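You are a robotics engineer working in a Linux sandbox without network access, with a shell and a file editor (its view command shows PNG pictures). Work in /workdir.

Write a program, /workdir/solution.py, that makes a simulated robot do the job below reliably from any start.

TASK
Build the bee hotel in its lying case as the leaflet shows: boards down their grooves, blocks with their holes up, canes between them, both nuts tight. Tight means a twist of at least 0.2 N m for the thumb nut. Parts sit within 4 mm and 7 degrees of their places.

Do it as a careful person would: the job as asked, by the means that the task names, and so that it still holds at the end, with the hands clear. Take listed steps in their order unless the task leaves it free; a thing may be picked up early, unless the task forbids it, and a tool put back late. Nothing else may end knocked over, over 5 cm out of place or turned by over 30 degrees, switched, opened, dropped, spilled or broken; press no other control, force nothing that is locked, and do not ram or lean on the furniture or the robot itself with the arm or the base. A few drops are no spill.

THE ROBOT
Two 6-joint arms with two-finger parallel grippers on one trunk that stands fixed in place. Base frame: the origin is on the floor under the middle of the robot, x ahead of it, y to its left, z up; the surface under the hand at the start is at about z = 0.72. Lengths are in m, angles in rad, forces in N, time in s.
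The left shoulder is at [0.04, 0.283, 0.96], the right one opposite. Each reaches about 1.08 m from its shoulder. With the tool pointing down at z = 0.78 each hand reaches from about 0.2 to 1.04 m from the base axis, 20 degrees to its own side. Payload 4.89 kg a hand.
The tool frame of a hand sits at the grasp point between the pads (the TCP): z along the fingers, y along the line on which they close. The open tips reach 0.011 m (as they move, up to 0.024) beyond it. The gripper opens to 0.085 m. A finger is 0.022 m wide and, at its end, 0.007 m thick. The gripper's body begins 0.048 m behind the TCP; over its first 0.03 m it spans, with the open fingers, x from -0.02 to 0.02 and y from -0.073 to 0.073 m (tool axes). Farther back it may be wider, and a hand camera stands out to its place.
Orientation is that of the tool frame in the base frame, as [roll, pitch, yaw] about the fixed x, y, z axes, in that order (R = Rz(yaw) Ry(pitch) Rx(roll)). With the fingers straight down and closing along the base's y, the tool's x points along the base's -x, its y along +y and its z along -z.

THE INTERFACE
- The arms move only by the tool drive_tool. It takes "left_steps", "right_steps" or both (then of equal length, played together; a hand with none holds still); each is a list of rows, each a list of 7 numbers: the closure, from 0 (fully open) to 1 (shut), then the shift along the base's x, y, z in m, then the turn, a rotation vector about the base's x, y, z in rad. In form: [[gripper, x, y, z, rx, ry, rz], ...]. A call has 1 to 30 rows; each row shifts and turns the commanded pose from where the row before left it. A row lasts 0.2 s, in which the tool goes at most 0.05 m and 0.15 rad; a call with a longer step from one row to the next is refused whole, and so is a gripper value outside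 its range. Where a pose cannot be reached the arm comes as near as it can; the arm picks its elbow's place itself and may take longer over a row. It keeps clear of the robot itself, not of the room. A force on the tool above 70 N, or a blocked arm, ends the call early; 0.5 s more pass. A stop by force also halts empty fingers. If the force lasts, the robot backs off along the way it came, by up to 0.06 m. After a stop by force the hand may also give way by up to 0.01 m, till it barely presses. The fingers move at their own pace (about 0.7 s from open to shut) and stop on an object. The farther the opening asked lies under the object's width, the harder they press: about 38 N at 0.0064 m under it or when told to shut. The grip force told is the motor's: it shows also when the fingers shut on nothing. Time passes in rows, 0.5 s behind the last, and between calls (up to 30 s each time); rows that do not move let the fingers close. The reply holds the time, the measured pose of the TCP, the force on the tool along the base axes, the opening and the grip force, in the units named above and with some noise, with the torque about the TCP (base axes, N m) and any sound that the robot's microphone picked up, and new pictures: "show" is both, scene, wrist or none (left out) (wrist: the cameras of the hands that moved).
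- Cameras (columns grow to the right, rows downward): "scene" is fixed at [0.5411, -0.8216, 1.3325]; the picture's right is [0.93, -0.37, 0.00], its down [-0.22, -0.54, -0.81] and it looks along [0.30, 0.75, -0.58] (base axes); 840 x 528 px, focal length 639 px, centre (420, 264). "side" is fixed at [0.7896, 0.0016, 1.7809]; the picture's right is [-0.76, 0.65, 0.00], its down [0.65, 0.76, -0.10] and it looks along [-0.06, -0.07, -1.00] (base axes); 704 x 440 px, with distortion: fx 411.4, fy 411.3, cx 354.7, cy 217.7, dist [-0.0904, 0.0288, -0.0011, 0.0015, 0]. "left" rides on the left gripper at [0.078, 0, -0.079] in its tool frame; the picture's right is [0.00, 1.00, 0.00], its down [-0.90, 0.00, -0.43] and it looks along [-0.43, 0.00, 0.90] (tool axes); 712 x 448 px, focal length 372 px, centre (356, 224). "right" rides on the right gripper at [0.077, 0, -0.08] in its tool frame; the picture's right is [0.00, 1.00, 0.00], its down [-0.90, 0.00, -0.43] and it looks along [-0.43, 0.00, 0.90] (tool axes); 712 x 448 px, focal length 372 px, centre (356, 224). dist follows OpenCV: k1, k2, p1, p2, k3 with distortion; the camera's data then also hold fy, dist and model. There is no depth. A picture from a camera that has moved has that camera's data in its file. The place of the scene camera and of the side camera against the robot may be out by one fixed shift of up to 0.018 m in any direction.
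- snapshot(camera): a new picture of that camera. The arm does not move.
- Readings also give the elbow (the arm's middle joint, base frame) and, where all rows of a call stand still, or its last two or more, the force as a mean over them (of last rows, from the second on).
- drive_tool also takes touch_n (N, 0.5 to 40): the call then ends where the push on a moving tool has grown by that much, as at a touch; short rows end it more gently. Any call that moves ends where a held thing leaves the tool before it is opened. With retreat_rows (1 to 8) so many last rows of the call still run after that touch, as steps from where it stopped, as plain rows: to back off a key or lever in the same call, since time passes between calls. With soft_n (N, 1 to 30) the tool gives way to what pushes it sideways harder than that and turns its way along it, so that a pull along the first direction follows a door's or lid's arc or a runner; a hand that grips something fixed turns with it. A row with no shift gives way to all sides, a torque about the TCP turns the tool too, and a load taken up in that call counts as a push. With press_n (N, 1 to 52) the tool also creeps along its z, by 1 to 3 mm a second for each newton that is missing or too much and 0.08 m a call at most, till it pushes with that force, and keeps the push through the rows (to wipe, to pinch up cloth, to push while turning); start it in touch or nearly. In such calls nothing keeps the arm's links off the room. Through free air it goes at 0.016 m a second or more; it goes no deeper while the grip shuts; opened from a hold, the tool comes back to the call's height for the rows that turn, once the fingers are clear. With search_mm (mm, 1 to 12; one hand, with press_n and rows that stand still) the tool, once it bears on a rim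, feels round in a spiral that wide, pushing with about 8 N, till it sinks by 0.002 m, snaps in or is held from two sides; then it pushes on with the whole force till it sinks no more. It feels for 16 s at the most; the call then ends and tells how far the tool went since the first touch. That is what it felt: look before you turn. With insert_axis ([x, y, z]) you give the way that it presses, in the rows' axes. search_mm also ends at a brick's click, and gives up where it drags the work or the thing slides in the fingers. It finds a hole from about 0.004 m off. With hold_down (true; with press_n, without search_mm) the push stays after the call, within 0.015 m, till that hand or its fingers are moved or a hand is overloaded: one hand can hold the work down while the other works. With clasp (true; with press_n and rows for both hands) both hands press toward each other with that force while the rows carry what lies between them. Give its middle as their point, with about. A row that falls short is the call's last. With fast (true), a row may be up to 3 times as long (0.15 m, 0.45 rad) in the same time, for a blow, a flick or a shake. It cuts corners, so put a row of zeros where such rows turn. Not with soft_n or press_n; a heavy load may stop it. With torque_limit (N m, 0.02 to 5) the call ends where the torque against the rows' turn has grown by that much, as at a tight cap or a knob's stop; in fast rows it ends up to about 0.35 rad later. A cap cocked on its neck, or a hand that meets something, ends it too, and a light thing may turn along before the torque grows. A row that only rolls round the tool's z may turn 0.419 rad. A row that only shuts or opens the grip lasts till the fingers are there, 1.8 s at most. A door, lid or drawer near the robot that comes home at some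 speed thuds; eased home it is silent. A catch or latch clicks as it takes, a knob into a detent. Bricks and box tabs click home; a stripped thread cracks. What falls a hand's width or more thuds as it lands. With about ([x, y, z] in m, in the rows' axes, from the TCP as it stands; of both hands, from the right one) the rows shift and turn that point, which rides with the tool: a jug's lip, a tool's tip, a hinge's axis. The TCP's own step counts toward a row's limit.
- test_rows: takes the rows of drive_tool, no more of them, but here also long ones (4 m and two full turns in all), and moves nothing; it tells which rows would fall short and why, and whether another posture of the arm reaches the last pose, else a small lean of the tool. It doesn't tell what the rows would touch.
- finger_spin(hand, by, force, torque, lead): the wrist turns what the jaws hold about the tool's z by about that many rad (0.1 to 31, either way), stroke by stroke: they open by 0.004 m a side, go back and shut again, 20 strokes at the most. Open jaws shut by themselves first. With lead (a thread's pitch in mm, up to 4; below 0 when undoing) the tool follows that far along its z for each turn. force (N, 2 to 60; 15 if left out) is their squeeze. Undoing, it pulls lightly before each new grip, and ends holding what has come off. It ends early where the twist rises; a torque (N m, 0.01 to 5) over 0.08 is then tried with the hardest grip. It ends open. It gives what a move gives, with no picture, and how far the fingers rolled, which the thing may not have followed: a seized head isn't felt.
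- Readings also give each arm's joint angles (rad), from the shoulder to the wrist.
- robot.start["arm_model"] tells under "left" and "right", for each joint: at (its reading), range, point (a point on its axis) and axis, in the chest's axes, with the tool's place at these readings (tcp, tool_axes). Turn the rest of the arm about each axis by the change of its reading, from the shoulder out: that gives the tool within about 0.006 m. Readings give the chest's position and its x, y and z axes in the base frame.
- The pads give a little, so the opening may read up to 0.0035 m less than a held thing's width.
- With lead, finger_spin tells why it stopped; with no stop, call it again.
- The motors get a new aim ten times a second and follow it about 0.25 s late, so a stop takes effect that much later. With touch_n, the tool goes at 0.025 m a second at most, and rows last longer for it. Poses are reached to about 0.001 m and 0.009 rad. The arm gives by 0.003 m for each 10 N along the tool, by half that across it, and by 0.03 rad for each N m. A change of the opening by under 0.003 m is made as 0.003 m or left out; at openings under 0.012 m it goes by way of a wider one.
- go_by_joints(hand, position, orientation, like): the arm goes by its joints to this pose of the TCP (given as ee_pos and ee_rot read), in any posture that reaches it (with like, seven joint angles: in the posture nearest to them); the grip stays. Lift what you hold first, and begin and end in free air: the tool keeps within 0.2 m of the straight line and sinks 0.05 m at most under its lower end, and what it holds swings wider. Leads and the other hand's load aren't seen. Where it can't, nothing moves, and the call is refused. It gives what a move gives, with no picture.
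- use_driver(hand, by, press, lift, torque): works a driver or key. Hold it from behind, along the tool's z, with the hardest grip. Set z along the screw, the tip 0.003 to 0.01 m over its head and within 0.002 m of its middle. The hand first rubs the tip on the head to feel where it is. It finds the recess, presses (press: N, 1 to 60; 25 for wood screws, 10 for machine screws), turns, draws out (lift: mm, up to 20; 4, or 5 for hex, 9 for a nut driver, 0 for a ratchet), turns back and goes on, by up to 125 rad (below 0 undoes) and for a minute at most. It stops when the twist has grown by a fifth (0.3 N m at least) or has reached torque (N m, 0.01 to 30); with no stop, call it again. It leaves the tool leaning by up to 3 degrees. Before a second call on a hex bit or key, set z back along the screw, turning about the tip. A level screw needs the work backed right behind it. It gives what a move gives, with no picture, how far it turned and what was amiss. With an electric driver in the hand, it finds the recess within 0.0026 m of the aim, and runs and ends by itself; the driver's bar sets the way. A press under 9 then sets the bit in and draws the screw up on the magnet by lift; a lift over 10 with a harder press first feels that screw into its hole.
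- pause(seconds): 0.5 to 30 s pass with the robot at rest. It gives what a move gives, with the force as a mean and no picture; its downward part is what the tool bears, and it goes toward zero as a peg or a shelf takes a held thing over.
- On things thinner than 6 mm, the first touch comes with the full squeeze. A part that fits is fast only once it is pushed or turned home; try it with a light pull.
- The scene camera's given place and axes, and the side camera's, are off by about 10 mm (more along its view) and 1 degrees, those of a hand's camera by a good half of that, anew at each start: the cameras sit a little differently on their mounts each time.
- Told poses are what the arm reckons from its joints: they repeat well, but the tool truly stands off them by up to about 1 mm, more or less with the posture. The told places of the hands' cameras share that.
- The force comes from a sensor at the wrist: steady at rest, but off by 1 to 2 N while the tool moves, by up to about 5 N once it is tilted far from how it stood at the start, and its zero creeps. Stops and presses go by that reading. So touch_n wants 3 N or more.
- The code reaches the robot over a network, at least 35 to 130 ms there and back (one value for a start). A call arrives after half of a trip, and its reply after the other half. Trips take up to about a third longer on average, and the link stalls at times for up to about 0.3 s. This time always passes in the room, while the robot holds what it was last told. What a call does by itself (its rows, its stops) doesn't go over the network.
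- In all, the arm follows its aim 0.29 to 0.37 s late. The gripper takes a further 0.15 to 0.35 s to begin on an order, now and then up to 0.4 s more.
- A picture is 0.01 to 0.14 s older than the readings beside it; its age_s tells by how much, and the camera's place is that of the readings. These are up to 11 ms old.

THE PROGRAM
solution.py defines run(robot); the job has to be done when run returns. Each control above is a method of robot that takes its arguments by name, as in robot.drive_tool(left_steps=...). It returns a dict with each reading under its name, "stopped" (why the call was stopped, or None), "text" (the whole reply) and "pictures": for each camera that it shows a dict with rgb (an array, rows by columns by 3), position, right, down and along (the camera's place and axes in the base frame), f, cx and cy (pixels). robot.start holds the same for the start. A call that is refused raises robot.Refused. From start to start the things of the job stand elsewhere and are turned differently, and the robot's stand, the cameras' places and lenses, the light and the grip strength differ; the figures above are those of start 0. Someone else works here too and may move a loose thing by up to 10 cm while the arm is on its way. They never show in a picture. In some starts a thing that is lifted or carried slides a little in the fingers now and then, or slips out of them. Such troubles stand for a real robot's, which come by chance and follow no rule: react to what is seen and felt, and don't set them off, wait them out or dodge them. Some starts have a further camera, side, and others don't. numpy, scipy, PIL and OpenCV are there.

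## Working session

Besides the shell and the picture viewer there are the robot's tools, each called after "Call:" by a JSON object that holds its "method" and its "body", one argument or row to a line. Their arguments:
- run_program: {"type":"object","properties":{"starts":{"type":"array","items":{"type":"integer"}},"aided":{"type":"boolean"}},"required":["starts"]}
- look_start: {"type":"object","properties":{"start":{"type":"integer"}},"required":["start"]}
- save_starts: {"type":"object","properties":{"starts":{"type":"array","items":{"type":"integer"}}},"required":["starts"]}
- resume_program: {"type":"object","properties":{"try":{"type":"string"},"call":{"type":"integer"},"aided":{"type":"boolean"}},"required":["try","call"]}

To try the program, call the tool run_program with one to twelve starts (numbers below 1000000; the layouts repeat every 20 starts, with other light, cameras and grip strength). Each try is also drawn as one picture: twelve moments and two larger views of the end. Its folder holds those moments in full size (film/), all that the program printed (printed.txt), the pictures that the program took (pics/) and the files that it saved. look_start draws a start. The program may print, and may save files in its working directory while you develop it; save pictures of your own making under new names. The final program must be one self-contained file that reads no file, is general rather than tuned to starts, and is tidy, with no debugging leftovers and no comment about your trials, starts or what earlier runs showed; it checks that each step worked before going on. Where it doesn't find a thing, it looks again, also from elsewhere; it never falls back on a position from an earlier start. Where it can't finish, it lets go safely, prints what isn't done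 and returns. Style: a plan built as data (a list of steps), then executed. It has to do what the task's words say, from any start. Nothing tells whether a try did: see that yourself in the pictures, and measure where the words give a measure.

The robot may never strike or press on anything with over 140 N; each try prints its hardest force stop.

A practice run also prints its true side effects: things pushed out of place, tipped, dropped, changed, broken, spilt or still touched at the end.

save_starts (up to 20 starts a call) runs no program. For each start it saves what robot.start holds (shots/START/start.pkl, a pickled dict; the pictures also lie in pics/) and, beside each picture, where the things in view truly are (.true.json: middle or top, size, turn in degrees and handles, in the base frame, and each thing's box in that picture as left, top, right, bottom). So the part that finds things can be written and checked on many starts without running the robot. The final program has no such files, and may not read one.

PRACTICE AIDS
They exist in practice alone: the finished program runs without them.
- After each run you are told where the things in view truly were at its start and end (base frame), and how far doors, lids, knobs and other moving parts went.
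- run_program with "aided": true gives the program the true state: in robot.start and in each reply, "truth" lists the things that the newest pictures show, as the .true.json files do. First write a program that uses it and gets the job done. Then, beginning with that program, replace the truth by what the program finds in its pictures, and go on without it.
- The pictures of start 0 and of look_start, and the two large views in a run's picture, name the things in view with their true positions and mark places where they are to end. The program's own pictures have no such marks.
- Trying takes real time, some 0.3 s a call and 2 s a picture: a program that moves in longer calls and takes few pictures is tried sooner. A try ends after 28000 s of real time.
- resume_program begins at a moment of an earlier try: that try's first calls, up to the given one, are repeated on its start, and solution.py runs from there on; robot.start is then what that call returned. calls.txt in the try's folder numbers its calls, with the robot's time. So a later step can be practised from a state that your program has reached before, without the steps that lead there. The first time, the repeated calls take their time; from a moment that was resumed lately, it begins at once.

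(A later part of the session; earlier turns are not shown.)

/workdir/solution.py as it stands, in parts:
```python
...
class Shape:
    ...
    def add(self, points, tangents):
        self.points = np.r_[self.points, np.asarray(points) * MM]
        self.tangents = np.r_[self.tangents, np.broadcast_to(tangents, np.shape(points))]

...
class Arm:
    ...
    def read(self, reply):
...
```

```bash
cd /workdir && cat src/45_grips.py src/50_bench.py src/55_choice.py
```

```text
# ------------------------------------------------------------------------------------------------
# Grips
# ------------------------------------------------------------------------------------------------
Grip = namedtuple("Grip", "hold width lean cost")     # hold: the tool's pose in the frame of the part


def make_grip(tips, yaw, lean, width, cost=0.0):
    """The fingers' tips at a point of the part, the tool leaning about the line on which they close."""
    lean, width = np.radians(lean), width * MM
    hold = (flat(tips[0] * MM, tips[1] * MM, yaw, tips[2] * MM) @ frame(turn([0, lean, 0]) @ FINGERS_DOWN)
            @ frame(position=(0, 0, -tip_reach(width))))
    return Grip(hold, width, abs(lean), 4 * abs(lean) + cost)


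def board_grips(thickness, offsets):
    """Grips at some offsets toward the camera's side, the first being that from which it sees the board best."""
    return [make_grip((-x * np.cos(yaw), 0, 28 - abs(lean) / 8), yaw, lean, thickness, abs(x - offsets[0]) / 30)
            for x in offsets for yaw in (0, np.pi) for lean in range(-35, 36, 5)]


SMALL_LEANS = (0, -8, 8, -16, 16, -24, 24, -32, 32)
BLOCK_GRIPS = [make_grip((0, 0, 52 - abs(lean) / 3), yaw, lean, width)
               for yaw, width in ((np.pi / 2, 49), (0, 37.6)) for lean in SMALL_LEANS]
GRIPS = {
    SHELF: board_grips(12, (20, 45, 60, 0, -20, -45)),
    DIVIDER: board_grips(8, (-6, -16, 6, 18)),
    TIMBER: BLOCK_GRIPS,
    CLAY: BLOCK_GRIPS,
    CANE: [make_grip((0, 0, 56 - abs(lean) / 3), 0, lean, 24.5) for lean in SMALL_LEANS],
    GABLE: [make_grip((0, 2, 11 + abs(lean) / 6), yaw, lean, width)
            for yaw, width in ((0, 12), (np.pi, 12), (np.pi / 2, 28), (-np.pi / 2, 28)) for lean in SMALL_LEANS],
    NUT: [make_grip((0, 0, 11 + abs(lean) / 8), 0, lean, 26) for lean in SMALL_LEANS],
}


def toppled_grips(kind, yaws, leans):
    """Grips across a toppled part, deep enough to hold it but clear of the table, also after a quarter turn."""
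    length, width, height = kind.size
    middle = max(-3.7, 9 - length / 2)
    offsets = [0] + [side * x for x in np.arange(14, length / 2 - 15, 14) for side in (1, -1)]
    return [make_grip((x + middle * (lean > 40), 0, max(gap + 11 * np.sin(np.radians(abs(lean))), height - 20)),
                      yaw, lean, width - 0.4, abs(x) / 60 + gap / 10)
            for x in offsets for yaw in yaws for lean in leans if x >= 0 or lean < 40
            for gap in ((1.5, max(height / 2 - 3, min(height - 5, 7))) if height < 30 else (1.5,))]


def endwise_grips(kind):
    """Grips on the ends of a toppled part that is short enough for them."""
    return [make_grip((0, 0, max(1.5 + 11 * np.sin(np.radians(abs(lean))), kind.size[2] - 20)),
                      yaw, lean, kind.better.height / MM, 1.0)
            for yaw in (-np.pi / 2, np.pi / 2) for lean in SMALL_LEANS if kind.better.height < 0.067]


GRIPS.update({kind: toppled_grips(kind, (0, np.pi), SMALL_LEANS) + endwise_grips(kind) for kind in TOPPLED})
TURNING_GRIPS = {kind: toppled_grips(kind, [0], [48]) for kind in TOPPLED}


@lru_cache(None)
def hand_points(gap):
    """Points on the outside of the fingers, the gripper's body and its cameras, in the tool frame."""
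    half, tip = gap / 2 / MM, tip_reach(gap) / MM
    rows = [(11, half, tip), (11, half + 3.5, tip), (11, half + 7, tip), (11, half + 10, tip - 3),
            (11, half + 13, tip - 6), (11, half + 13, tip - 18), (11, half + 14, tip - 30),
            (14, half + 27, tip - 42), (17, half + 33, tip - 56), (20, 15, -48), (20, 45, -48), (20, 70, -62),
            (40, 40, -90), (40, 0, -90), (40, 30, -105), (42, 30, -122), (42, 30, -140), (42, 30, -165)]
    boxes = [(65, -80), (84, -72), *((x, z) for x in (104, -59) for z in (-80, -95, -110, -125))]
    points = [(x, side * y, z) for width, y, z in rows for x in np.linspace(-width, width, 5) for side in (-1, 1)]
    points += [(x, y, z) for x, z in boxes for y in (-22, 0, 22)]
    return np.array(points) * MM


def clearance(tool, gap, things):
    """How far the hand stays from the table and from the things."""
    points = apply(tool, hand_points(round(gap, 4)))
    least = 5 * (points[:, 2].min() - TABLE)
    for thing in things:
        if np.linalg.norm(thing.position - tool[:3, 3]) < thing.kind.radius + 0.21:
            least = min(least, thing.kind.shape.distance(apply(inverse(thing.pose), points)).min())
    return least


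def alike(kind, pose):
    """The poses at which a thing of this kind takes up the same room as at this one."""
    return [pose @ flat(0, 0, yaw) for yaw in np.arange(0, 6.28, kind.period or np.pi / 12)]


# ------------------------------------------------------------------------------------------------
# What is known about the table
# ------------------------------------------------------------------------------------------------
FAINT, SURE, PLAIN = 0.42, 0.55, 0.78     # grades of the quality with which a thing is seen
NEAR = 0.14                               # how far from its place a part that went missing is looked for first
CASE_MIDDLE = (0, 0.09, 0.06)
LEDGES = (0.008, 0.058, 0.073)            # heights at which a part that falls onto the case may come to rest
RISES = np.linspace(-0.027, 0.027, 19)    # how much too high or too low an uncalibrated camera may sit


def overlap(a, b):
    """Whether one thing's foot would be in the other thing."""
    foot = a.kind.face * [1, 1, 0] + 0.006 * UP
    return b.kind.shape.distance(apply(inverse(b.pose) @ a.pose, foot)).min() < 1 * MM


def is_over(a, b):
    return overlap(Thing(a.kind, raised(a.pose, TABLE - a.position[2])), b)


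def rests_on(a, others):
    return any(overlap(Thing(a.kind, raised(a.pose, -0.01)), b) for b in others)


def footprint_gap(thing, others):
    """About how far the others stand from a thing."""
    corners = [apply(other.pose, solid[2]) for other in others for solid in other.kind.shape.solids]
    points = apply(inverse(thing.pose), np.concatenate(corners))
    points[:, 2] = 4 * MM
    return thing.kind.shape.distance(points).min()


def sight_case(case, view, rises):
    """The case's edges in a picture of a camera that may sit too high or too low by one of `rises`, or None."""
    top = TopView(view, TABLE + CASE.level, 0.002, case[:3, 3], 0.26)
    found = top.matches(CASE, heading(case) + np.radians(np.arange(-6, 7, 1.5)), 0.1)
    starts = []
    for pose in [case, *(flat(x, y, yaw, TABLE) for _, x, y, yaw in found[:1])]:
        ray = apply(pose, [0, 0.183, CASE.level]) - view.pose()[:3, 3]
        starts += [shifted(pose, ray * rise / ray[2]) for rise in rises]
    pose = best_fit(CASE.shape, starts, [view], (), (6, 4, 2.5), freely, [0.01] * 6)[0]
    pose, support, share = fit(CASE.shape, pose, [view], (), (3, 2, 1.5), freely, [0.01] * 3 + [0.03] * 3)
    return Edges(view, CASE.shape, pose, (), 1.5) if support > 0.72 and share > 0.3 else None


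def calibrate(camera, case, views):
    """Finds how the camera sits on its mount from pictures of the case. Returns the case's pose and the support."""
    def adjusted(sightings, scales):
        x = np.r_[camera.mount, 0, 0, 0]
        for scale in scales:
            x = robust_solve(lambda y: np.concatenate([e.misfit(on_table(case, y[6:]), y[:6]) for e in sightings]), x,
                             np.concatenate([e.strength for e in sightings]), [0.01] * 5 + [0.02] * 3 + [0.1], scale)
        camera.mount = x[:6]
        return on_table(case, x[6:])

    sighted = {}
    for view in views * 2:
        if view not in sighted:
            edges = sight_case(case, view, [0] if sighted else RISES)
            if edges is not None:
                sighted[view] = edges
                case = adjusted(sighted.values(), (100, 10, 2))
    if len(sighted) < 4:
        return case, 0.0
    for reach in 3, 2, 1.5:
        sightings = [Edges(view, CASE.shape, case, (), reach) for view in views]
        case = adjusted(sightings, [0.6 * reach])
    return case, sorted(edges.support() for edges in sightings)[1]


def table_tone(views):
    points = np.array([(x, y, TABLE) for x in np.arange(0.48, 0.85, 0.01) for y in np.arange(-0.55, 0.33, 0.01)])
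    pixels = [view.project(points) for view in views]
    return np.median(np.concatenate([sample(view.tones, p[view.inside(p)]) for view, p in zip(views, pixels)]), 0)


def table_side(views, side):
    """How far out the table's top is seen to go on the left (side 1) or on the right (side -1)."""
    xs = np.arange(0.5, 0.95, 0.01)
    for y in np.arange(0.3, 0.8, 0.005):
        points, likeness = np.c_[xs, np.full_like(xs, side * y), np.full_like(xs, TABLE)], []
        for view in views:
            pixels = view.project(points[view.sees(points, [])])
            if len(pixels):
                likeness.extend(is_table(view.tones_at(pixels)))
        if len(likeness) < 10 or np.mean(likeness) < 0.3:
            break
    return side * y


class Bench:
    """The case, the parts built into it (posed in its frame) and the things that stand about."""

    def __init__(self):
        self.case, self.rack, self.rack_home = None, None, None
        self.loose, self.built = [], {}
        self.sides = [-0.6, 0.35]
        self.lost, self.hints = None, []      # a part that went missing; what may be parts but wasn't seen well

    def contents(self):
        return [Thing(part.kind, self.case.pose @ part.pose) for part in self.built.values()]

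    def things(self, *but):
        known = [self.case, self.rack, *self.loose, *self.contents()]
        return [thing for thing in known if thing is not None and thing not in but]

    def solids(self, *but):
        return [thing.solid for thing in self.things(self.rack, *but)]

    def in_rack(self):
        return [thing for thing in self.loose if thing.kind in (SHELF, DIVIDER) and thing.position[2] > TABLE + 0.003]

    def carry_height(self):
        """The height at which a carried part's foot passes over everything."""
        return max((thing.position[2] + thing.kind.height for thing in self.things()), default=TABLE + 0.1) + 0.012

    def on_table(self, position, margin=0.0):
        return 0.3 + margin < position[0] < 1.12 and self.sides[0] + margin < position[1] < self.sides[1] - margin

    def missing(self, part):
        return COUNTS[part] - sum(thing.kind.part is part for thing in self.things())

    def could_be(self, thing):
        """Whether what seems to be seen is a part that is missing, in a place that is free."""
        return (thing.quality > FAINT and self.missing(thing.kind.part) and self.on_table(thing.position, -0.03)
                and not any(overlap(thing, other) for other in self.things(self.rack)))

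    def marked_down(self, thing):
        """A sighting counts for less if it is of a toppled part among the rack's rails, which look much the same."""
        among_rails = thing.kind in TOPPLED and self.rack and is_over(thing, self.rack)
        return Thing(thing.kind, thing.pose, thing.quality - 0.15 * bool(among_rails))

    def note(self, thing, least):
        """Notes a part that is seen with a quality over `least`; a fainter one is kept as a hint."""
        if self.could_be(thing):
            (self.loose if thing.quality > least else self.hints).append(thing)
            if thing.kind is SHELF and thing.quality > least and self.rack is None:
                self.rack, self.rack_home = Thing(RACK, thing.pose), thing.pose

    def hinted_places(self, count):
        """Takes the hints off the list one by one, the best first, and gives their places."""
        for _ in range(count):
            hints = sorted(filter(self.could_be, self.hints), key=quality_of, reverse=True)
            if hints:
                self.hints = [hint for hint in hints if np.linalg.norm(hint.position - hints[0].position) > 0.03]
                yield hints[0].position

    def take_stock(self, views):
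        """Notes the upright parts in some pictures. One without holes has to be seen twice, or else plainly."""
        for kind in filter(self.missing, COUNTS):
            sightings = [spot(kind, view, others=self.solids()) for view in views]
            for thing in sorted(sum(sightings, []), key=quality_of, reverse=True):
                witnesses = sum(any(other.quality > SURE and np.linalg.norm(other.position - thing.position) < 0.006
                                    for other in found) for found in sightings)
                self.note(thing, SURE if witnesses > 1 or len(kind.holes) else PLAIN)

    def sightings(self, kind, view, place):
        """What a picture seems to show of a kind near a place, on the table or on the case."""
        others, middle = self.solids(), apply(self.case.pose, CASE_MIDDLE)
        for foot in kind.feet:
            yield from spot(kind, view, place, NEAR, others, foot)[:3]
        for ledge in LEDGES if np.linalg.norm((middle - place)[:2]) < NEAR + 0.08 else ():
            found = filter(self.could_be, spot(kind, view, middle, 0.1, others, ledge))
            yield from [thing for thing in found if rests_on(thing, [self.case, *self.contents()])][:2]

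    def review(self, views, place):
        """Notes anew the parts near a place, toppled or not, from pictures of several sides. Returns the new ones."""
        for thing in list(self.loose):
            if (np.linalg.norm(thing.position - place) < NEAR
                    and agreed(thing.kind, thing.pose, views, self.solids(thing)).quality < SURE + 0.08):
                self.loose.remove(thing)
        known, others = list(self.loose), self.solids()
        found = [agreed(kind, thing.pose, views, others) for kind in (*COUNTS, *TOPPLED) if self.missing(kind.part)
                 for view in views for thing in self.sightings(kind, view, place) if thing.quality > 0.3]
        for thing in sorted(map(self.marked_down, filter(self.could_be, found)), key=quality_of, reverse=True):
            self.note(thing, SURE)
        return [thing for thing in self.loose if thing not in known]

    def find_case(self, views):
        """Finds the case in pictures of a camera that needn't be calibrated yet."""
        found = [(thing, view) for view in views for thing in spot(CASE, view)[:3]]
        for thing, view in sorted(found, key=lambda pair: -pair[0].quality)[:8]:
            if sight_case(thing.pose, view, RISES) is not None:
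                self.case = thing
                return True
        return False

    def track_case(self, view, held=()):
        """Brings the case's pose up to date from a close picture. Returns whether it was seen."""
        known = flat(*self.case.position[:2], heading(self.case.pose), TABLE)
        held = [thing.solid for thing in held]

        def starts():
            yield [known]
            yield [known @ flat(x * MM + 0.09 * yaw, y * MM, yaw) for x in (-8, -4, 0, 4, 8) for y in (-8, -4, 0, 4, 8)
                   for yaw in (-0.05, 0, 0.05)]
            yield [known, *(thing.pose for thing in spot(CASE, view, known[:3, 3], 0.13, held)[:3])]

        others = held + self.solids(self.case)
        for poses in starts():
            pose = best_fit(CASE.shape, poses, [view], others, (8, 5, 3))[0]
            pose, support, share = fit(CASE.shape, pose, [view], others, (3, 2, 1.5), freely,
                                       [0.005] * 2 + [0.0005] * 3 + [0.05])
            if support > SURE + 0.07 and share > 0.15:
                self.case = Thing(CASE, pose, support)
                return True
        self.case.quality = 0.0
        return False

    def track(self, thing, view):
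        """Brings a loose thing's pose up to date. One that isn't in its place counts as lost."""
        others, spread = self.solids(thing), (0.02, 0.02, 0.5 if thing.kind.period else 1e-4)
        starts = [thing.pose @ flat(x * MM, y * MM)
                  for x, y in ((0, 0), (0, 2), (0, -2), (0, 4.5), (0, -4.5), (3.5, 0), (-3.5, 0))]
        pose = best_fit(thing.kind.shape, starts, [view], others, (4, 3, 2), spread=spread)[0]
        pose, support, share = fit(thing.kind.shape, pose, [view], others, (5, 3, 2), spread=spread)
        if support > (FAINT if thing.kind in TOPPLED else SURE + 0.1 * (thing.kind is NUT)) and share > 0.2:
            thing.pose, thing.quality = pose, support
            return True
        self.lose(thing)
        return False

    def lose(self, thing):
        self.loose = [other for other in self.loose if other is not thing]
        self.lost = thing

    def height_of(self, label, view):
        """How far above its seat a picture seems to show a built part; infinite if it doesn't show it there."""
        part = self.built[label]
        seat = self.case.pose @ part.pose
        others = [(other.kind.shape, self.case.pose @ other.pose) for other in self.built.values() if other is not part]
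        slack = {NUT: 1e-5, CANE: 0.0006}.get(part.kind, 0.0003)
        found = [judge(part.kind, raised(seat, height * MM), [view], [self.case.solid, *others],
                       reaches=(3, 2, 1.5), vary=freely, spread=[slack, slack, 0.003, 1e-5, 1e-5, 30 * slack])
                 for height in (0, 3, 6, 10, 14, 19, 25, 32, 40, 50)]
        best = max(found, key=quality_of)
        return (inverse(seat) @ best.pose)[2, 3] if best.quality > 0.3 else np.inf


# ------------------------------------------------------------------------------------------------
# Choosing the arm, the grip and the way round
# ------------------------------------------------------------------------------------------------
PARKING = {"left": (0.4, 0.2, 1.0), "right": (0.45, -0.45, 1.0)}
RACK_MIDDLE = (0, -0.024, 0)
Choice = namedtuple("Choice", "cost arm thing grip pick place")
NO_CHOICE = Choice(np.inf, *[None] * 5)


def first(option):
    return option[0]


class Chooser:
    """Weighs the ways to take a thing and to put it somewhere. A way that won't do costs infinitely much."""

    def __init__(self, arms, bench):
        self.arms, self.bench = arms, bench
        self.in_vain = []         # poses of the tool at which something was begun and not finished

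    def effort(self, arm, tool, lift):
        """How awkward a pose is for an arm, with the way up from it."""
        cost = 2.0 * sum(np.abs(tool - other).max() < 0.03 for other in self.in_vain)
        if cost > 4 or not self.passes_other_hand(arm, tool):
            return np.inf
        for pose in tool, raised(tool, lift):
            spare, roll, forearm = arm.posture(pose)
            if (not arm.reaches(pose) or forearm[2] < TABLE + 0.155
                    or arm.side * (forearm[1] - self.bench.sides[arm.side > 0]) > 0):
                return np.inf
            cost += 0.02 * roll ** 2 + max(0.0, 0.02 - spare) * 10
        return cost

    @staticmethod
    def passes_other_hand(arm, tool):
        other = (PARKING["right" if arm.side > 0 else "left"] - arm.root)[:2]
        ways = (apply(tool, [(0, 0, 0), (0, 0, -arm.WRIST[2])]) - arm.root)[:, :2]
        return all(np.linalg.norm(other - way * np.clip(other @ way / (way @ way), 0, 1)) > 0.21 for way in ways)

    def viewpoints(self, point):
        """Arms and poses for looks at a place from different sides, the easiest first."""
        point, chosen = np.array([min(point[0], 0.9), point[1], TABLE + 0.04]), []
        height = max(0.14, self.bench.carry_height() - point[2] + 0.03)
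        options = [(arm, yaw, arm.viewpoint(point, yaw, height, (0.03, 0.0)))
                   for arm in self.arms for yaw in np.arange(-3, 3.1, 0.5)]
        costs = [self.effort(arm, pose, 0.0) - arm.side * point[1] for arm, _, pose in options]
        for cost, (arm, yaw, pose) in sorted(zip(costs, options), key=first):
            if cost < np.inf and all(abs(wrap(yaw - other[1])) > 1.6 for other in chosen):
                chosen.append((arm, yaw, pose))
        return [(arm, pose) for arm, _, pose in chosen]

    def best_pick(self, arm, thing, grip, others):
        """The cost of taking a thing from among the others, and the one of its like poses that the grip goes with."""
        options = [(np.inf, None)]
        for pose in alike(thing.kind, thing.pose):
            tool = pose @ grip.hold
            cost = self.effort(arm, tool, 0.025)
            if cost < np.inf:
                room = clearance(tool, grip.width + 0.016, others)
                options.append((cost + max(0.0, 0.012 - room) * 60 if room > 0.002 else np.inf, pose))
        return min(options, key=first)

    def drop_height(self, tool, grip, most=0.013):
        """How far above its seat a part has to be let go for the fingers to stay clear."""
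        things = [self.bench.case, *self.bench.contents()]
        for height in np.arange(0, most + 0.0005, 0.001):
            if min(clearance(raised(tool, height), grip.width + more, things) for more in (0, 0.006)) > 0.0008:
                return height
        return np.inf

    def best_place(self, arm, kind, grip, seat):
        options = [(np.inf, None)]
        for pose in alike(kind, seat):
            tool = self.bench.case.pose @ pose @ grip.hold
            cost = self.effort(arm, tool, self.bench.carry_height() - TABLE - pose[2, 3])
            if cost < np.inf:
                options.append((cost + 50 * self.drop_height(tool, grip, 0.013 * (kind is CANE)), pose))
        return min(options, key=first)

    def at_seat(self, step):
        """The arm and the tool's pose with which a part that is in its seat is reached best."""
        options = [(np.inf, None, None)]
        for grip in filter(step.suits, GRIPS[step.kind]):
            for pose in alike(step.kind, self.bench.case.pose @ step.seat):
                for arm in self.arms:
                    away = np.linalg.norm(arm.pose[:3, 3] - pose[:3, 3])
                    options.append((grip.cost + away + self.effort(arm, pose @ grip.hold, 0.06), arm, pose @ grip.hold))
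        return min(options, key=first)[1:]

    def to_seat(self, step, things, but=()):
        """The easiest way to take one of the things to the step's seat. Things on the left are used up first."""
        best = NO_CHOICE
        for grip in sorted(filter(step.suits, GRIPS[step.kind]), key=lambda grip: grip.cost):
            for arm in self.arms:
                if grip.cost - 1 > best.cost:
                    return best
                place_cost, place = self.best_place(arm, step.kind, grip, step.seat)
                for thing in things if place_cost < np.inf else ():
                    pick_cost, pick = self.best_pick(arm, thing, grip, self.bench.things(thing, *but))
                    cost = grip.cost + place_cost + pick_cost - 2 * thing.position[1]
                    if cost < best.cost:
                        best = Choice(cost, arm, thing, grip, pick, place)
        return best

    def to_lift(self, things, grips=GRIPS):
        """The easiest way to take up one of the things with one of these grips."""
        best = NO_CHOICE
        for thing in things:
            for grip in sorted(grips[thing.kind], key=lambda grip: grip.cost):
                for arm in self.arms if grip.cost < best.cost else ():
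                    cost, pick = self.best_pick(arm, thing, grip, self.bench.things(thing))
                    if grip.cost + cost < best.cost:
                        best = Choice(grip.cost + cost, arm, thing, grip, pick, None)
        return best

    def next_move(self, step, things):
        """The easiest way to take one of the things on: to its seat or, if all are toppled, into a quarter turn."""
        upright = [thing for thing in things if thing.kind is step.kind]
        return self.to_seat(step, upright) if upright else self.to_lift(things, TURNING_GRIPS)

    def free_place(self, arm, kind, grip, step=None):
        """A pose on the bare table at which this arm can put a part down, and from which the step can be done."""
        others, options = self.bench.things(), []
        for x in np.arange(0.5, 0.81, 0.03):
            for y in np.arange(-0.42, 0.28, 0.03):
                point = np.array([(x, y, TABLE + 0.004)])
                room = min(thing.kind.shape.distance(apply(inverse(thing.pose), point))[0] for thing in others)
                cost = np.hypot(x - 0.6, y - 0.03 * arm.side) + 8 * max(0.0, kind.radius + 0.06 - room)
                if room > kind.radius + 0.012:
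                    options.append((cost, x, y))
        for _, x, y in sorted(options)[:25]:
            poses = [flat(x, y, yaw, TABLE) for yaw in np.arange(0, 6.28, np.pi / 6)]
            ways = sorted(((self.effort(arm, pose @ grip.hold, 0.09), pose) for pose in poses
                           if clearance(pose @ grip.hold, grip.width + 0.016, others) > 0.006), key=first)
            for cost, pose in ways[:6]:
                if cost < np.inf and (step is None or self.next_move(step, [Thing(kind, pose)]).arm):
                    return pose
        return None

    def rack_motion(self, step, handle):
        """A shift and turn of the rack, by the board `handle`, that lets the step be done and keeps it near home."""
        bench, boards = self.bench, self.bench.in_rack()
        toward = -np.sign(bench.rack.pose[0, 1]) * bench.rack.pose[:3, 1]
        middle = apply(bench.rack.pose, RACK_MIDDLE)
        best, others = (np.inf, None), bench.things(bench.rack, *boards)
        for distance in 0.0, 0.012, 0.024, 0.036:
            for angle in 0.0, -0.12, 0.12, -0.24, 0.24, -0.36, 0.36:
                motion = frame(turn(angle * UP), middle + distance * toward) @ frame(position=-middle)
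                room = footprint_gap(Thing(RACK, motion @ bench.rack.pose), others)
                astray = inverse(bench.rack_home) @ motion @ bench.rack.pose
                if (np.linalg.norm(apply(astray, RACK_MIDDLE) - RACK_MIDDLE) < 0.04 and abs(heading(astray)) < 0.42
                        and room > 0.003 and handle.arm.reaches(motion @ handle.pick @ handle.grip.hold)):
                    moved = [Thing(board.kind, motion @ board.pose) for board in boards if board.kind is step.kind]
                    cost = self.to_seat(step, moved, [bench.rack, *boards]).cost
                    best = min(best, (cost + 20 * distance + abs(angle) + max(0, 0.012 - room) * 80, motion), key=first)
        return best[1]
```

```bash
cd /workdir && sed -n 1,300p src/60_build.py
```

```text
# ------------------------------------------------------------------------------------------------
# The work
# ------------------------------------------------------------------------------------------------
LOOKOUTS = [       # x, y and yaw of the hand: for a first survey, and for further ones
    {"left": [(0.55, 0.18, 0), (0.78, 0.18, 0)],
     "right": [(0.55, -0.15, 0), (0.55, -0.45, 0), (0.8, -0.45, 0), (0.78, -0.15, 0)]},
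    {"left": [(0.84, 0.24, 0), (0.84, 0.06, 0), (0.46, 0.06, 0), (0.62, 0.16, 0.9)],
     "right": [(0.84, -0.1, 0), (0.84, -0.3, 0), (0.84, -0.56, 0), (0.62, -0.52, -0.9), (0.46, -0.32, 0)]}]
CALIBRATION_VIEWS = [(2.4, 0.1, (0, 0)), (1.3, 0.06, (0.02, 0)), (0, 0.14, (0.05, 0.07)), (0, 0.05, (0.045, 0)),
                     (0, 0.14, (0.05, -0.07)), (-1.3, 0.06, (0.02, 0)), (-2.4, 0.1, (0.02, 0))]
THREAD, PITCH = 64.8, 0.001       # the level (mm) at which a nut's thread takes, and its pitch
TIGHT = 0.3                       # the twist to which the nuts are tightened, N m
SPINNING_LEVEL = 77.5             # the level (mm) at which the finger tips turn freely round a nut
SEATED = 0.003                    # how high above its seat a part may be seen to stand
NUDGES = [(0, 0), (0, 0), (1.3, 0), (-1.3, 0), (0, 1.3), (0, -1.3)]     # mm, in the part's frame


class Trouble(Exception):
    """Something did not go as meant; the step is begun anew."""


class Hold:
    """A part in a hand. `in_hand` is its pose in the tool's frame, and `gripped` what that was at first."""

    def __init__(self, arm, kind, grip, in_hand):
        self.arm, self.kind, self.grip, self.in_hand, self.gripped = arm, kind, grip, in_hand, in_hand
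        self.caught = False

    @property
    def thing(self):
        return Thing(self.kind, self.arm.pose @ self.in_hand)

    @property
    def lowest(self):
        return apply(self.thing.pose, self.kind.corners)[:, 2].min()

    def tool_for(self, pose):
        return pose @ inverse(self.in_hand)

    def turned(self):
        """This hold on a toppled part, as one on what it is after a quarter turn."""
        grip = self.grip._replace(hold=inverse(self.kind.to_better) @ self.grip.hold)
        return Hold(self.arm, self.kind.better, grip, self.in_hand @ self.kind.to_better)

    def fitted(self, view, in_hand, starts, reaches, slack=0.003):
        """The part's best fitting pose in the tool's frame and its support, from some twists about the pads."""
        pads = view.tool @ frame(position=(0, 0, tip_reach(self.grip.width) - 0.004))
        spread = np.array([slack, 0.001, slack, 1e-5, 0.03, 1e-5])
        if not self.kind.period:          # of a round part one picture doesn't tell that much
            spread[[0, 3, 4]] = (1e-5, 0.01, 0.02) if self.kind is CANE else 1e-5

        def vary(pose, x):
            return pads @ twist(x) @ inverse(pads) @ pose

        poses = [vary(view.tool @ in_hand, np.array(x, float)) for x in starts]
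        pose, support, _ = best_fit(self.kind.shape, poses, [view], (), reaches, vary, spread)
        return inverse(view.tool) @ pose, support

    def measure(self, view):
        """Brings `in_hand` up to date, as the part may have slid or, where it caught, swung. Returns the support."""
        still = [np.zeros(6)]
        pose, support = self.fitted(view, self.in_hand, still, (4, 3, 2))
        if self.caught and self.kind.period:
            swings = [(0, 0, 0, 0, swing, 0) for swing in np.linspace(-0.45, 0.45, 31)]
            pose, support = self.fitted(view, self.in_hand, swings, (3, 2, 2), 0.0002)
        swings = (0, -0.07, 0.07, -0.2, 0.2) if self.kind.period else (0, -0.06, 0.06) if self.kind is CANE else (0,)
        slides = [(0, 0, z * MM, 0, swing, 0) for z in (0, 3, 6, 9, 13) for swing in swings]
        slid = self.fitted(view, self.gripped, slides, (6, 4, 2.5))[0]
        slid, slid_support = self.fitted(view, slid, still, (3, 2, 2))
        risen = (slid @ self.grip.hold)[2, 3] < (self.gripped @ self.grip.hold)[2, 3] - 0.0025
        if slid_support > support + (0.07 if self.kind is CANE or self.caught else 0.03) and not risen:
            pose, support = slid, slid_support
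        if support > 0.5:
            self.in_hand = pose
        self.caught = False
        return support


class Builder:
    def __init__(self, robot):
        self.left, self.right = self.arms = Arm(robot, "left"), Arm(robot, "right")
        self.bench = Bench()
        self.chooser = Chooser(self.arms, self.bench)
        self.held = None
        self.troubles = Trouble, robot.Refused, ValueError, cv2.error

    # Moving about ----------------------------------------------------------------------------
    def go(self, arm, *targets, **options):
        if not self.feel(arm, *targets, **options):
            raise Trouble(f"the {arm.name} hand did not get there ({arm.stopped})")

    def feel(self, arm, *targets, **options):
        """A move that may end at a touch. Returns whether it went all the way."""
        arrived = arm.move(*targets, **options)
        if "leant on" in arm.text:
            self.bench.sides[arm is self.left] -= 0.02 * arm.side
        if self.held and self.held.arm is arm and ("left the tool" in (arm.stopped or "")
                                                   or arm.gap < self.held.grip.width - 0.005):
            self.bench.lost, self.held = self.held.thing, None
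            raise Trouble(f"the {self.bench.lost.kind.name} slipped from the fingers")
        return arrived

    def park(self, arm):
        parking = tool_pose(PARKING[arm.name])
        if np.linalg.norm(arm.aim[:3, 3] - parking[:3, 3]) > 0.01:
            self.go(arm, parking)

    def rise(self, arm):
        """Lifts the hand straight up, till it and what it holds are above everything."""
        lowest = self.held.lowest if self.held else arm.pose[2, 3] - 0.03
        height = self.bench.carry_height() - lowest
        if height > 0.002:
            self.go(arm, arm.within_reach(raised(arm.aim, min(height, 0.03))), step=0.008)
        if height > 0.032:
            self.go(arm, arm.within_reach(raised(arm.aim, height - 0.03)), step=0.03)

    def visit(self, arm, pose):
        """Takes a picture from a pose, the other arm being out of the way."""
        self.park(self.left if arm is self.right else self.right)
        self.go(arm, pose, rest=3)
        return arm.look()

    # Looking ---------------------------------------------------------------------------------
    def scan(self, arm, lookouts):
        arm.opening = OPEN
        return [self.visit(arm, tool_pose((x, y, 1.0), yaw)) for x, y, yaw in lookouts[arm.name]]

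    def get_bearings(self, _step):
        """Finds the case, calibrates both cameras on it, and then notes where the parts are."""
        bench, survey = self.bench, []
        for arm in self.right, self.left:
            views = self.scan(arm, LOOKOUTS[0])
            arm.camera.table_tone = table_tone(views)
            if not (bench.case or bench.find_case(views) or bench.find_case(self.scan(arm, LOOKOUTS[1]))):
                raise Trouble("the case is not to be seen")
            middle = apply(bench.case.pose, CASE_MIDDLE)
            close = [self.visit(arm, arm.viewpoint(middle, *how)) for how in CALIBRATION_VIEWS]
            bench.case.pose, support = calibrate(arm.camera, bench.case.pose, close)
            if support < SURE:
                bench.case, arm.camera.mount = None, np.zeros(6)
                raise Trouble(f"the {arm.name} camera is not calibrated")
            bench.sides[arm is self.left] = table_side(views, arm.side)
            survey += views
        bench.take_stock(survey)
        for arm in self.right, self.left:
            if any(map(bench.missing, COUNTS)):
                bench.take_stock(self.scan(arm, LOOKOUTS[1]))
        for place in bench.hinted_places(3):
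            self.look_around(place)

    def look_at(self, point):
        """Pictures of a place from up to three sides, one after the other."""
        for arm, pose in self.chooser.viewpoints(point)[:3]:
            arm.opening = OPEN
            yield self.visit(arm, pose)

    def look_around(self, place):
        return self.bench.review(list(self.look_at(place)), place)

    def likely_places(self, part):
        """Where to look for a part: where one got lost, then wherever pictures of the whole table hint at one."""
        bench = self.bench
        lost, bench.lost, bench.hints = bench.lost, None, []
        if lost:
            yield lost.position
            yield from bench.hinted_places(2)
            yield apply(bench.case.pose, CASE_MIDDLE)
        kinds = [kind for kind in (part, *TOPPLED) if kind.part is part]
        for lookouts in LOOKOUTS[::-1]:
            for arm in self.arms[::-1]:
                seen = [thing for view in self.scan(arm, lookouts) for kind in kinds
                        for thing in spot(kind, view, others=bench.solids())]
                bench.hints = [thing for thing in map(bench.marked_down, seen) if thing.quality > SURE]
                yield from bench.hinted_places(2)

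    def search(self, part):
        for place in self.likely_places(part):
            if any(thing.kind.part is part for thing in self.look_around(place)):
                return
        raise Trouble(f"no {part.name} is to be seen")

    def see_case(self, arm):
        """A picture from where the hand is, by which the case's pose has been brought up to date."""
        view, caught = arm.look(), self.held and self.held.caught
        if self.held and self.held.measure(view) < SURE + 0.05 and caught:
            raise Trouble(f"the {self.held.kind.name} has shifted in the fingers")
        if not self.bench.track_case(view, [self.held.thing] if self.held else []):
            raise Trouble("the case is not to be seen")
        return view

    def find_case_again(self):
        bench = self.bench
        if not any(bench.track_case(view) for view in self.look_at(apply(bench.case.pose, CASE_MIDDLE))):
            raise Trouble("the case is not to be seen")

    # Taking and putting down -----------------------------------------------------------------
    def grasp(self, choice):
        """Closes the fingers on a loose thing, after a look from above it and one from between the fingers."""
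        arm, thing, grip, bench = choice.arm, choice.thing, choice.grip, self.bench
        thing.pose = choice.pick
        self.chooser.in_vain.append(thing.pose @ grip.hold)
        arm.opening = min(OPEN, grip.width + 0.03)
        hover = arm.within_reach(raised(thing.pose @ grip.hold, bench.carry_height() - thing.position[2]))
        if not bench.track(thing, self.visit(arm, hover)):
            raise Trouble(f"the {thing.kind.name} is not where it was")
        arm.opening = grip.width + 0.016
        for height, force in (0.028, 10), (0.0, 5):
            if not self.feel(arm, raised(thing.pose @ grip.hold, height), step=0.005, rest=2, touch_n=force):
                bench.lose(thing)
                raise Trouble(f"the fingers do not get down around the {thing.kind.name}")
            arm.trim()
        for _ in range(3):
            if not bench.track(thing, arm.look()):
                raise Trouble(f"the {thing.kind.name} is not between the fingers")
            error = inverse(arm.pose) @ thing.pose @ grip.hold
            if abs(error[1, 3]) < 0.0007 and abs(error[0, 3]) < 0.002 and abs(heading(error)) < 0.02:
                break
            self.go(arm, raised(thing.pose @ grip.hold, 0.005), thing.pose @ grip.hold, step=0.0025, rest=2)
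        arm.set_fingers(max(0.0, grip.width - 0.009))
        if abs(arm.gap - grip.width + 0.0005) > 0.003:
            bench.lose(thing)
            raise Trouble(f"the fingers did not close on the {thing.kind.name}")
        error = inverse(arm.pose) @ thing.pose @ grip.hold
        slant = rotation_between(np.eye(4), error) * [0, 1, 0]
        self.held = Hold(arm, thing.kind, grip, frame(turn(slant), error[:3, 3] * [1, 0, 1]) @ inverse(grip.hold))
        bench.loose.remove(thing)
        self.chooser.in_vain.pop()
        if not arm.camera.centred and thing.kind not in (NUT, *TOPPLED):
            self.centre_camera()

    def centre_camera(self):
        """A part just gripped lies midway between the pads; the camera's sideways place is set by that."""
        held, camera = self.held, self.held.arm.camera
        starts = [(0, y * MM, 0, 0, 0, 0) for y in (0, -0.8, 0.8, -1.6, 1.6)]
        in_hand, support = held.fitted(held.arm.look(), held.in_hand, starts, (3, 2, 2))
        if support > SURE:
            camera.mount[0] -= np.clip((in_hand @ held.grip.hold)[1, 3], -0.002, 0.002)
            camera.centred = True

    def let_go(self):
        arm, width, self.held = self.held.arm, self.held.grip.width, None
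        arm.set_fingers(width + 0.006)
        self.rise(arm)

    def set_down(self, step=None, swing=0.0):
        """Stands the held part on a free place of the table, carrying it higher by the room it needs to swing."""
        held, arm = self.held, self.held.arm
        pose = self.chooser.free_place(arm, held.kind, held.grip, step)
        if pose is None:
            raise Trouble(f"there is no room to put the {held.kind.name} down")
        self.chooser.in_vain.append(pose @ held.grip.hold)
        over = held.tool_for(raised(pose, self.bench.carry_height() - TABLE))
        detour = [arm.within_reach(raised(arm.aim, swing)), raised(over, swing / 2)] if swing else []
        self.go(arm, *detour, over, rest=3)
        held.measure(arm.look())
        self.go(arm, held.tool_for(raised(pose, 0.012)), step=0.005, rest=1, touch_n=5)
        self.feel(arm, held.tool_for(raised(pose, -0.006)), step=0.0012, touch_n=3)
        self.chooser.in_vain.pop()
        self.bench.loose.append(Thing(held.kind, pose))
        self.let_go()

    def draw_rack(self, step):
        """Draws the rack a little nearer by one of its boards."""
        bench = self.bench
        handle = self.chooser.to_lift([board for board in bench.in_rack() if board.kind is not step.kind])
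        motion = None if handle.arm is None else self.chooser.rack_motion(step, handle)
        if motion is None:
            raise Trouble(f"the {step.label} is out of reach")
        self.grasp(handle)
        arm = handle.arm
        start = arm.aim
        arm.move(raised(start, 0.002), raised(motion @ start, 0.002), motion @ start, step=0.003, touch_n=12)
        motion = arm.pose @ inverse(start)
        bench.loose.append(handle.thing)
        for thing in bench.rack, *bench.in_rack():
            moved = motion @ thing.pose
            thing.pose = flat(*moved[:2, 3], heading(moved), thing.position[2])
        self.let_go()

    def turn_up(self, step):
        """Gives the toppled part in the hand a quarter turn toward upright, and puts it down so."""
        swing, self.held = self.held.kind.radius, self.held.turned()
        self.set_down(step, swing)
        if self.bench.loose[-1].kind is step.kind:      # whether it is the right way up has yet to be seen
            self.bench.lose(self.bench.loose[-1])

    def fetch(self, step):
        """Takes up a part for a step. One that is toppled is first stood up, one out of reach brought nearer."""
        for _ in range(10):
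            things = [thing for thing in self.bench.loose if thing.kind.part is step.kind]
            things = ([thing for thing in things if is_over(thing, self.bench.case)]
                      or [thing for thing in things if thing.kind is step.kind] or things)
            if self.bench.lost or not things:
                self.search((self.bench.lost or step).kind.part)
                continue
            move = self.chooser.next_move(step, things)
            choice = move if move.arm else self.chooser.to_lift(things)
            if choice.arm is None:
                self.draw_rack(step)
                continue
```

```bash
cd /workdir && sed -n 301,480p src/60_build.py; cat src/90_plan.py
```

```text
            self.grasp(choice)
            self.rise(choice.arm)
            if choice is not move:
                self.set_down(step)
            elif choice.thing.kind in TOPPLED:
                self.turn_up(step)
            else:
                return choice.place
        raise Trouble(f"no hand can bring the {step.label} to its place")

    # Building in -----------------------------------------------------------------------------
    def goal(self, seat, level, nudge=(0, 0)):
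        """The tool's pose with the held part over its seat, its foot at a level of the case (mm)."""
        over = seat @ flat(*np.multiply(nudge, MM), z=level * MM - seat[2, 3])
        return self.held.tool_for(self.bench.case.pose @ over)

    def level(self):
        return (inverse(self.bench.case.pose) @ self.held.thing.pose)[2, 3] / MM

    def lower(self, step, seat, nudge):
        """Lowers the held part past the rims, by feel. Returns whether it got far enough down to be let go."""
        arm = self.held.arm
        drop = min(0.013, self.chooser.drop_height(self.goal(seat, seat[2, 3] / MM), self.held.grip))
        bottom = THREAD if step.kind is NUT else (seat[2, 3] + drop) / MM
        deep = min(bottom + 12, step.rims[-1] - 2)
        catch = 2 if step.kind in (SHELF, DIVIDER) else 4      # N; a board swings in the fingers at a light push
        for rim in step.rims:
            bearing = arm.force[2]
            way = self.goal(seat, rim + 2.5, nudge), self.goal(seat, max(rim - 4, bottom + 1.5), nudge)
            if not self.feel(arm, *way, step=0.0016, touch_n=5) or arm.force[2] > bearing + catch:
                return self.level() < deep
        if self.level() > bottom + 7:
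            self.feel(arm, self.goal(seat, bottom + 4), step=0.004, touch_n=10)
        for force in 5, 12:
            if self.level() < bottom + 12:
                self.feel(arm, self.goal(seat, bottom - 3 * (drop == 0)), step=0.0015, touch_n=force)
            if self.level() < bottom + 1.8:
                break
        return self.level() < deep

    def insert(self, step, seat):
        """Brings the held part to its seat, or a nut onto its stud, trying again beside where it catches."""
        arm, bench, rim = self.held.arm, self.bench, step.rims[0]
        self.chooser.in_vain.append(bench.case.pose @ seat @ self.held.grip.hold)
        self.go(arm, self.goal(seat, (bench.carry_height() - TABLE) / MM + 6), rest=3)
        self.see_case(arm)
        for nudge in NUDGES:
            if self.level() < rim + 13:
                self.go(arm, raised(arm.aim, (rim + 16 - self.level()) * MM), step=0.006)
            self.go(arm, self.goal(seat, rim + 13, nudge), step=0.006)
            self.go(arm, self.goal(seat, rim + 7, nudge), step=0.002, rest=3)
            self.see_case(arm)
            if self.lower(step, seat, nudge):
                self.chooser.in_vain.pop()
                bench.built[step.label] = Thing(step.kind, seat)
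                return
            self.held.caught = True
        raise Trouble(f"the {step.label} does not go in")

    def go_over(self, step, opening):
        """Brings an empty hand above a built part. Returns the arm and the tool's rotation."""
        arm, tool = self.chooser.at_seat(step)
        if arm is None:
            raise Trouble(f"the {step.label} is out of reach")
        arm.opening = opening
        self.bench.track_case(self.visit(arm, raised(tool, self.bench.carry_height() + 0.03 - tool[2, 3])))
        return arm, tool[:3, :3]

    def tips_over(self, step, rotation, opening, level):
        """The tool's pose with the finger tips over a part's seat, at a level of the case (mm)."""
        tips = apply(self.bench.case.pose, (*step.seat[:2, 3], level * MM))
        return frame(rotation, tips - tip_reach(opening) * rotation[:, 2])

    def press_home(self, step, height):
        """Presses on a built part with the shut fingers. Returns how far above its seat it is felt to stand."""
        arm, rotation = self.go_over(step, 0.0)
        top = (step.seat[2, 3] + step.kind.height) / MM
        self.feel(arm, self.tips_over(step, rotation, 0.0, top + min(height / MM, 20) + 8), step=0.005, touch_n=5)
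        for force in 5, 15:
            self.feel(arm, self.tips_over(step, rotation, 0.0, top - 5), step=0.002, touch_n=force)
        height = arm.pose[2, 3] - self.tips_over(step, rotation, 0.0, top)[2, 3]
        self.rise(arm)
        return height

    def inspect(self, step, arm):
        """How far a built part stands above its seat, by sight or in doubt by touch. A missing one is struck off."""
        bench = self.bench
        self.go(arm, rest=2)
        height = bench.height_of(step.label, self.see_case(arm))
        if height > SEATED:
            height = self.press_home(step, height)
        if height < -0.0035:
            bench.lost = Thing(step.kind, bench.case.pose @ bench.built.pop(step.label).pose)
            raise Trouble(f"the {step.label} is not in its place")
        return height

    def screw_down(self, step, arm, rotation):
        """Turns a nut that is on its stud till it is tight."""
        opening = 0.038
        for turns in 3, 3, 2, 2:
            arm.opening = opening
            target = self.tips_over(step, rotation, opening, SPINNING_LEVEL)
            self.go(arm, raised(target, 0.004), step=0.006, touch_n=5)
            self.go(arm, target, step=0.002, rest=2)
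            if arm.spin(2 * np.pi * turns, TIGHT, PITCH):
                self.rise(arm)
                return
            self.see_case(arm)
            rotation = arm.aim[:3, :3]
        self.rise(arm)
        self.inspect(step, arm)
        raise Trouble(f"the {step.label} does not get tight")

    def build_in(self, step):
        """Puts a part in its place and makes sure that it sits there."""
        if step.label in self.bench.built:
            arm, _ = self.go_over(step, OPEN)
        else:
            self.insert(step, self.fetch(step))
            arm = self.held.arm
            self.let_go()
        height = self.inspect(step, arm)
        if height > SEATED:
            part = self.bench.built.pop(step.label)
            self.bench.loose.append(Thing(step.kind, raised(self.bench.case.pose @ part.pose, height)))
            raise Trouble(f"the {step.label} does not go down")

    def screw_on(self, step):
        """Puts a nut on its stud, tightens it and makes sure that it is down."""
        if step.label in self.bench.built:
            arm, rotation = self.go_over(step, 0.038)
        else:
            self.insert(step, self.fetch(step))
            arm, self.held = self.held.arm, None
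            arm.spin(2 * np.pi, TIGHT, PITCH)
            self.see_case(arm)
            rotation = arm.aim[:3, :3]
        self.screw_down(step, arm, rotation)
        if self.inspect(step, arm) > SEATED:
            raise Trouble(f"the {step.label} is tight but not down")

    # Between the steps and after them --------------------------------------------------------
    def free_hands(self):
        """Puts down what is held and brings the hands above the work."""
        if self.held:
            self.rise(self.held.arm)
            self.set_down(swing=0.03)
        for arm in self.arms:
            if arm.pose[2, 3] - 0.03 < self.bench.carry_height():
                arm.set_fingers(min(OPEN, arm.gap + 0.006))
                self.rise(arm)

    def recover(self):
        self.free_hands()
        if self.bench.case and not self.bench.case.quality:
            self.find_case_again()

    def leave_part(self):
        """Lowers a part that is still held onto whatever is under it, and lets go of it there."""
        if self.held:
            arm = self.held.arm
            self.feel(arm, raised(arm.aim, TABLE - 0.005 - self.held.lowest), step=0.003, touch_n=4)
            self.let_go()

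    def withdraw(self):
        """Leaves the hands empty and clear of the work, whatever has happened."""
        for action in self.free_hands, self.leave_part, *(partial(self.park, arm) for arm in self.arms):
            try:
                action()
            except self.troubles as trouble:
                print(f"withdrawing: {trouble}")


# ------------------------------------------------------------------------------------------------
# The plan
# ------------------------------------------------------------------------------------------------
# action: what does the step and checks it; seat: the part's pose in the case;
# rims: the levels (mm) of the edges that its foot has to get past; suits: which grips will do
Step = namedtuple("Step", "label action kind seat rims suits", defaults=[None] * 4)
ATTEMPTS = 7


def seat_at(x, y, z, yaw=0.0):
    return flat(x * MM, y * MM, yaw, z * MM)


def any_grip(grip):
    return True


def upright(grip):
    return grip.lean == 0


def across(grip):
    return grip.lean == 0 and grip.width > 0.045


PLAN = [
    Step("survey", Builder.get_bearings),
    Step("shelf", Builder.build_in, SHELF, seat_at(0, 85, FLOOR), [WALL], any_grip),
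    Step("left divider", Builder.build_in, DIVIDER, seat_at(-30, 40, FLOOR, np.pi / 2), [WALL], any_grip),
    Step("right divider", Builder.build_in, DIVIDER, seat_at(30, 40, FLOOR, np.pi / 2), [WALL], any_grip),
    Step("lower timber block", Builder.build_in, TIMBER, seat_at(-59.5, 19.6, FLOOR), [WALL], across),
    Step("upper timber block", Builder.build_in, TIMBER, seat_at(59.5, 59.1, FLOOR), [WALL], across),
    Step("upper clay block", Builder.build_in, CLAY, seat_at(-59.5, 59.1, FLOOR), [72, WALL], across),
    Step("lower clay block", Builder.build_in, CLAY, seat_at(59.5, 19.8, FLOOR), [72, WALL], across),
    Step("first cane", Builder.build_in, CANE, seat_at(-12.8, 13.2, FLOOR), [WALL], upright),
    Step("second cane", Builder.build_in, CANE, seat_at(-12.8, 65.8, FLOOR), [WALL], upright),
    Step("third cane", Builder.build_in, CANE, seat_at(12.8, 13.2, FLOOR), [74, WALL], upright),
    Step("fourth cane", Builder.build_in, CANE, seat_at(12.8, 65.8, FLOOR), [74, WALL], upright),
    Step("fifth cane", Builder.build_in, CANE, seat_at(-12.8, 39.5, FLOOR), [74, WALL], upright),
    Step("sixth cane", Builder.build_in, CANE, seat_at(12.8, 39.5, FLOOR), [74, WALL], upright),
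    Step("gable", Builder.build_in, GABLE, seat_at(0, 110, POST), [STUD, WALL], upright),
    Step("left nut", Builder.screw_on, NUT, seat_at(-42, 110, POST + 8), [STUD], upright),
    Step("right nut", Builder.screw_on, NUT, seat_at(42, 110, POST + 8), [STUD], upright),
]


def carry_out(builder, step):
    """Does a step, beginning it anew after any trouble. Returns whether it got done."""
    for _ in range(ATTEMPTS):
        try:
            builder.recover()
            step.action(builder, step)
            return True
        except builder.troubles as trouble:
            print(f"{step.label}: {trouble}")
    return False


def run(robot):
    builder, to_do = Builder(robot), list(PLAN)
    while to_do and carry_out(builder, to_do[0]):
        del to_do[0]
    builder.withdraw()
    print("Not done: " + ", ".join(step.label for step in to_do) if to_do else "The bee hotel is built.")
```

```bash
cd /workdir && python - <<'E'
import ast,re,collections
src=open('solution.py').read()
t=ast.parse(src)
defs=set()
for n in ast.walk(t):
    if isinstance(n,(ast.FunctionDef,ast.ClassDef)): defs.add(n.name)
    if isinstance(n,ast.Name) and isinstance(n.ctx,ast.Store): defs.add(n.id)
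    if isinstance(n,ast.Attribute) and isinstance(n.ctx,ast.Store): defs.add(n.attr)
    if isinstance(n,ast.arg): defs.add(n.arg)
loads=collections.Counter()
for n in ast.walk(t):
    if isinstance(n,ast.Name) and isinstance(n.ctx,ast.Load): loads[n.id]+=1
    if isinstance(n,ast.Attribute) and isinstance(n.ctx,ast.Load): loads[n.attr]+=1
print([d for d in defs if not loads[d]])
print(re.findall(r'open\(|truth|pickle|imwrite|time\.',src))
E
tail -5 solution.py; md5sum solution.py
```

```text
['run', 'squeeze', '_', '_step']
[]
    builder, to_do = Builder(robot), list(PLAN)
    while to_do and carry_out(builder, to_do[0]):
        del to_do[0]
    builder.withdraw()
    print("Not done: " + ", ".join(step.label for step in to_do) if to_do else "The bee hotel is built.")
8c7c7da0c9fa60e892c2e334fdea314e  solution.py
```

```bash
cd /workdir && grep -n "\.torque\|\.squeeze" src/*.py dev/trace.py; grep -n "squeeze\|torque" dev/trace.py
```

```text
src/40_arm.py:37:        self.squeeze = reply[self.name + "_grip_force"]
src/40_arm.py:39:        self.torque = np.array(reply[self.name + "_wrist_torque"])
dev/trace.py:28:    _w(f'  {s.name[0]} n{len(poses)}', ' '.join(f'{k[:2]}{v}' for k, v in o.items()), _f(s.pose[:3, 3]), 'e', _f(s.pose[:3, 3] - poses[-1][:3, 3]), _f(rotation_between(poses[-1], s.pose), 1000, 0), 'F', _f(s.force, 1), 'Mz', f'{s.torque[2]:.2f}', f'g{s.gap*1e3:.1f}/{s.squeeze:.0f}', e, _S.get('more', ''))
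20:                h = k.get('hand', 'right'); _w(n, k, _f(rep[h + '_ee_pos']), 'F', _f(rep[h + '_force'], 1), 'M', _f(rep[h + '_wrist_torque'], 1, 2), 'g', rep[h + '_finger_gap'], 'j6', rep[h + '_joint angles'][-1], '|', _more(rep))
28:    _w(f'  {s.name[0]} n{len(poses)}', ' '.join(f'{k[:2]}{v}' for k, v in o.items()), _f(s.pose[:3, 3]), 'e', _f(s.pose[:3, 3] - poses[-1][:3, 3]), _f(rotation_between(poses[-1], s.pose), 1000, 0), 'F', _f(s.force, 1), 'Mz', f'{s.torque[2]:.2f}', f'g{s.gap*1e3:.1f}/{s.squeeze:.0f}', e, _S.get('more', ''))
```

```bash
cd /workdir && sed -i '/self.squeeze = reply/d; /self.torque = np.array(reply/d' src/40_arm.py && sed -i "s/ 'Mz', f'{s.torque\[2\]:.2f}', f'g{s.gap\*1e3:.1f}\/{s.squeeze:.0f}'/ f'g{s.gap*1e3:.1f}'/" dev/trace.py && sed -n 28p dev/trace.py && dev/mk.sh && md5sum solution.py && wc -l solution.py && rm -rf dev/src_final1 && cp -r src dev/src_final1 && tail -3 solution.py
```

```text
    _w(f'  {s.name[0]} n{len(poses)}', ' '.join(f'{k[:2]}{v}' for k, v in o.items()), _f(s.pose[:3, 3]), 'e', _f(s.pose[:3, 3] - poses[-1][:3, 3]), _f(rotation_between(poses[-1], s.pose), 1000, 0), 'F', _f(s.force, 1), f'g{s.gap*1e3:.1f}', e, _S.get('more', ''))
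aec375e80004c8da8d86cb3183a64ed3  solution.py
1836 solution.py
        del to_do[0]
    builder.withdraw()
    print("Not done: " + ", ".join(step.label for step in to_do) if to_do else "The bee hotel is built.")
```

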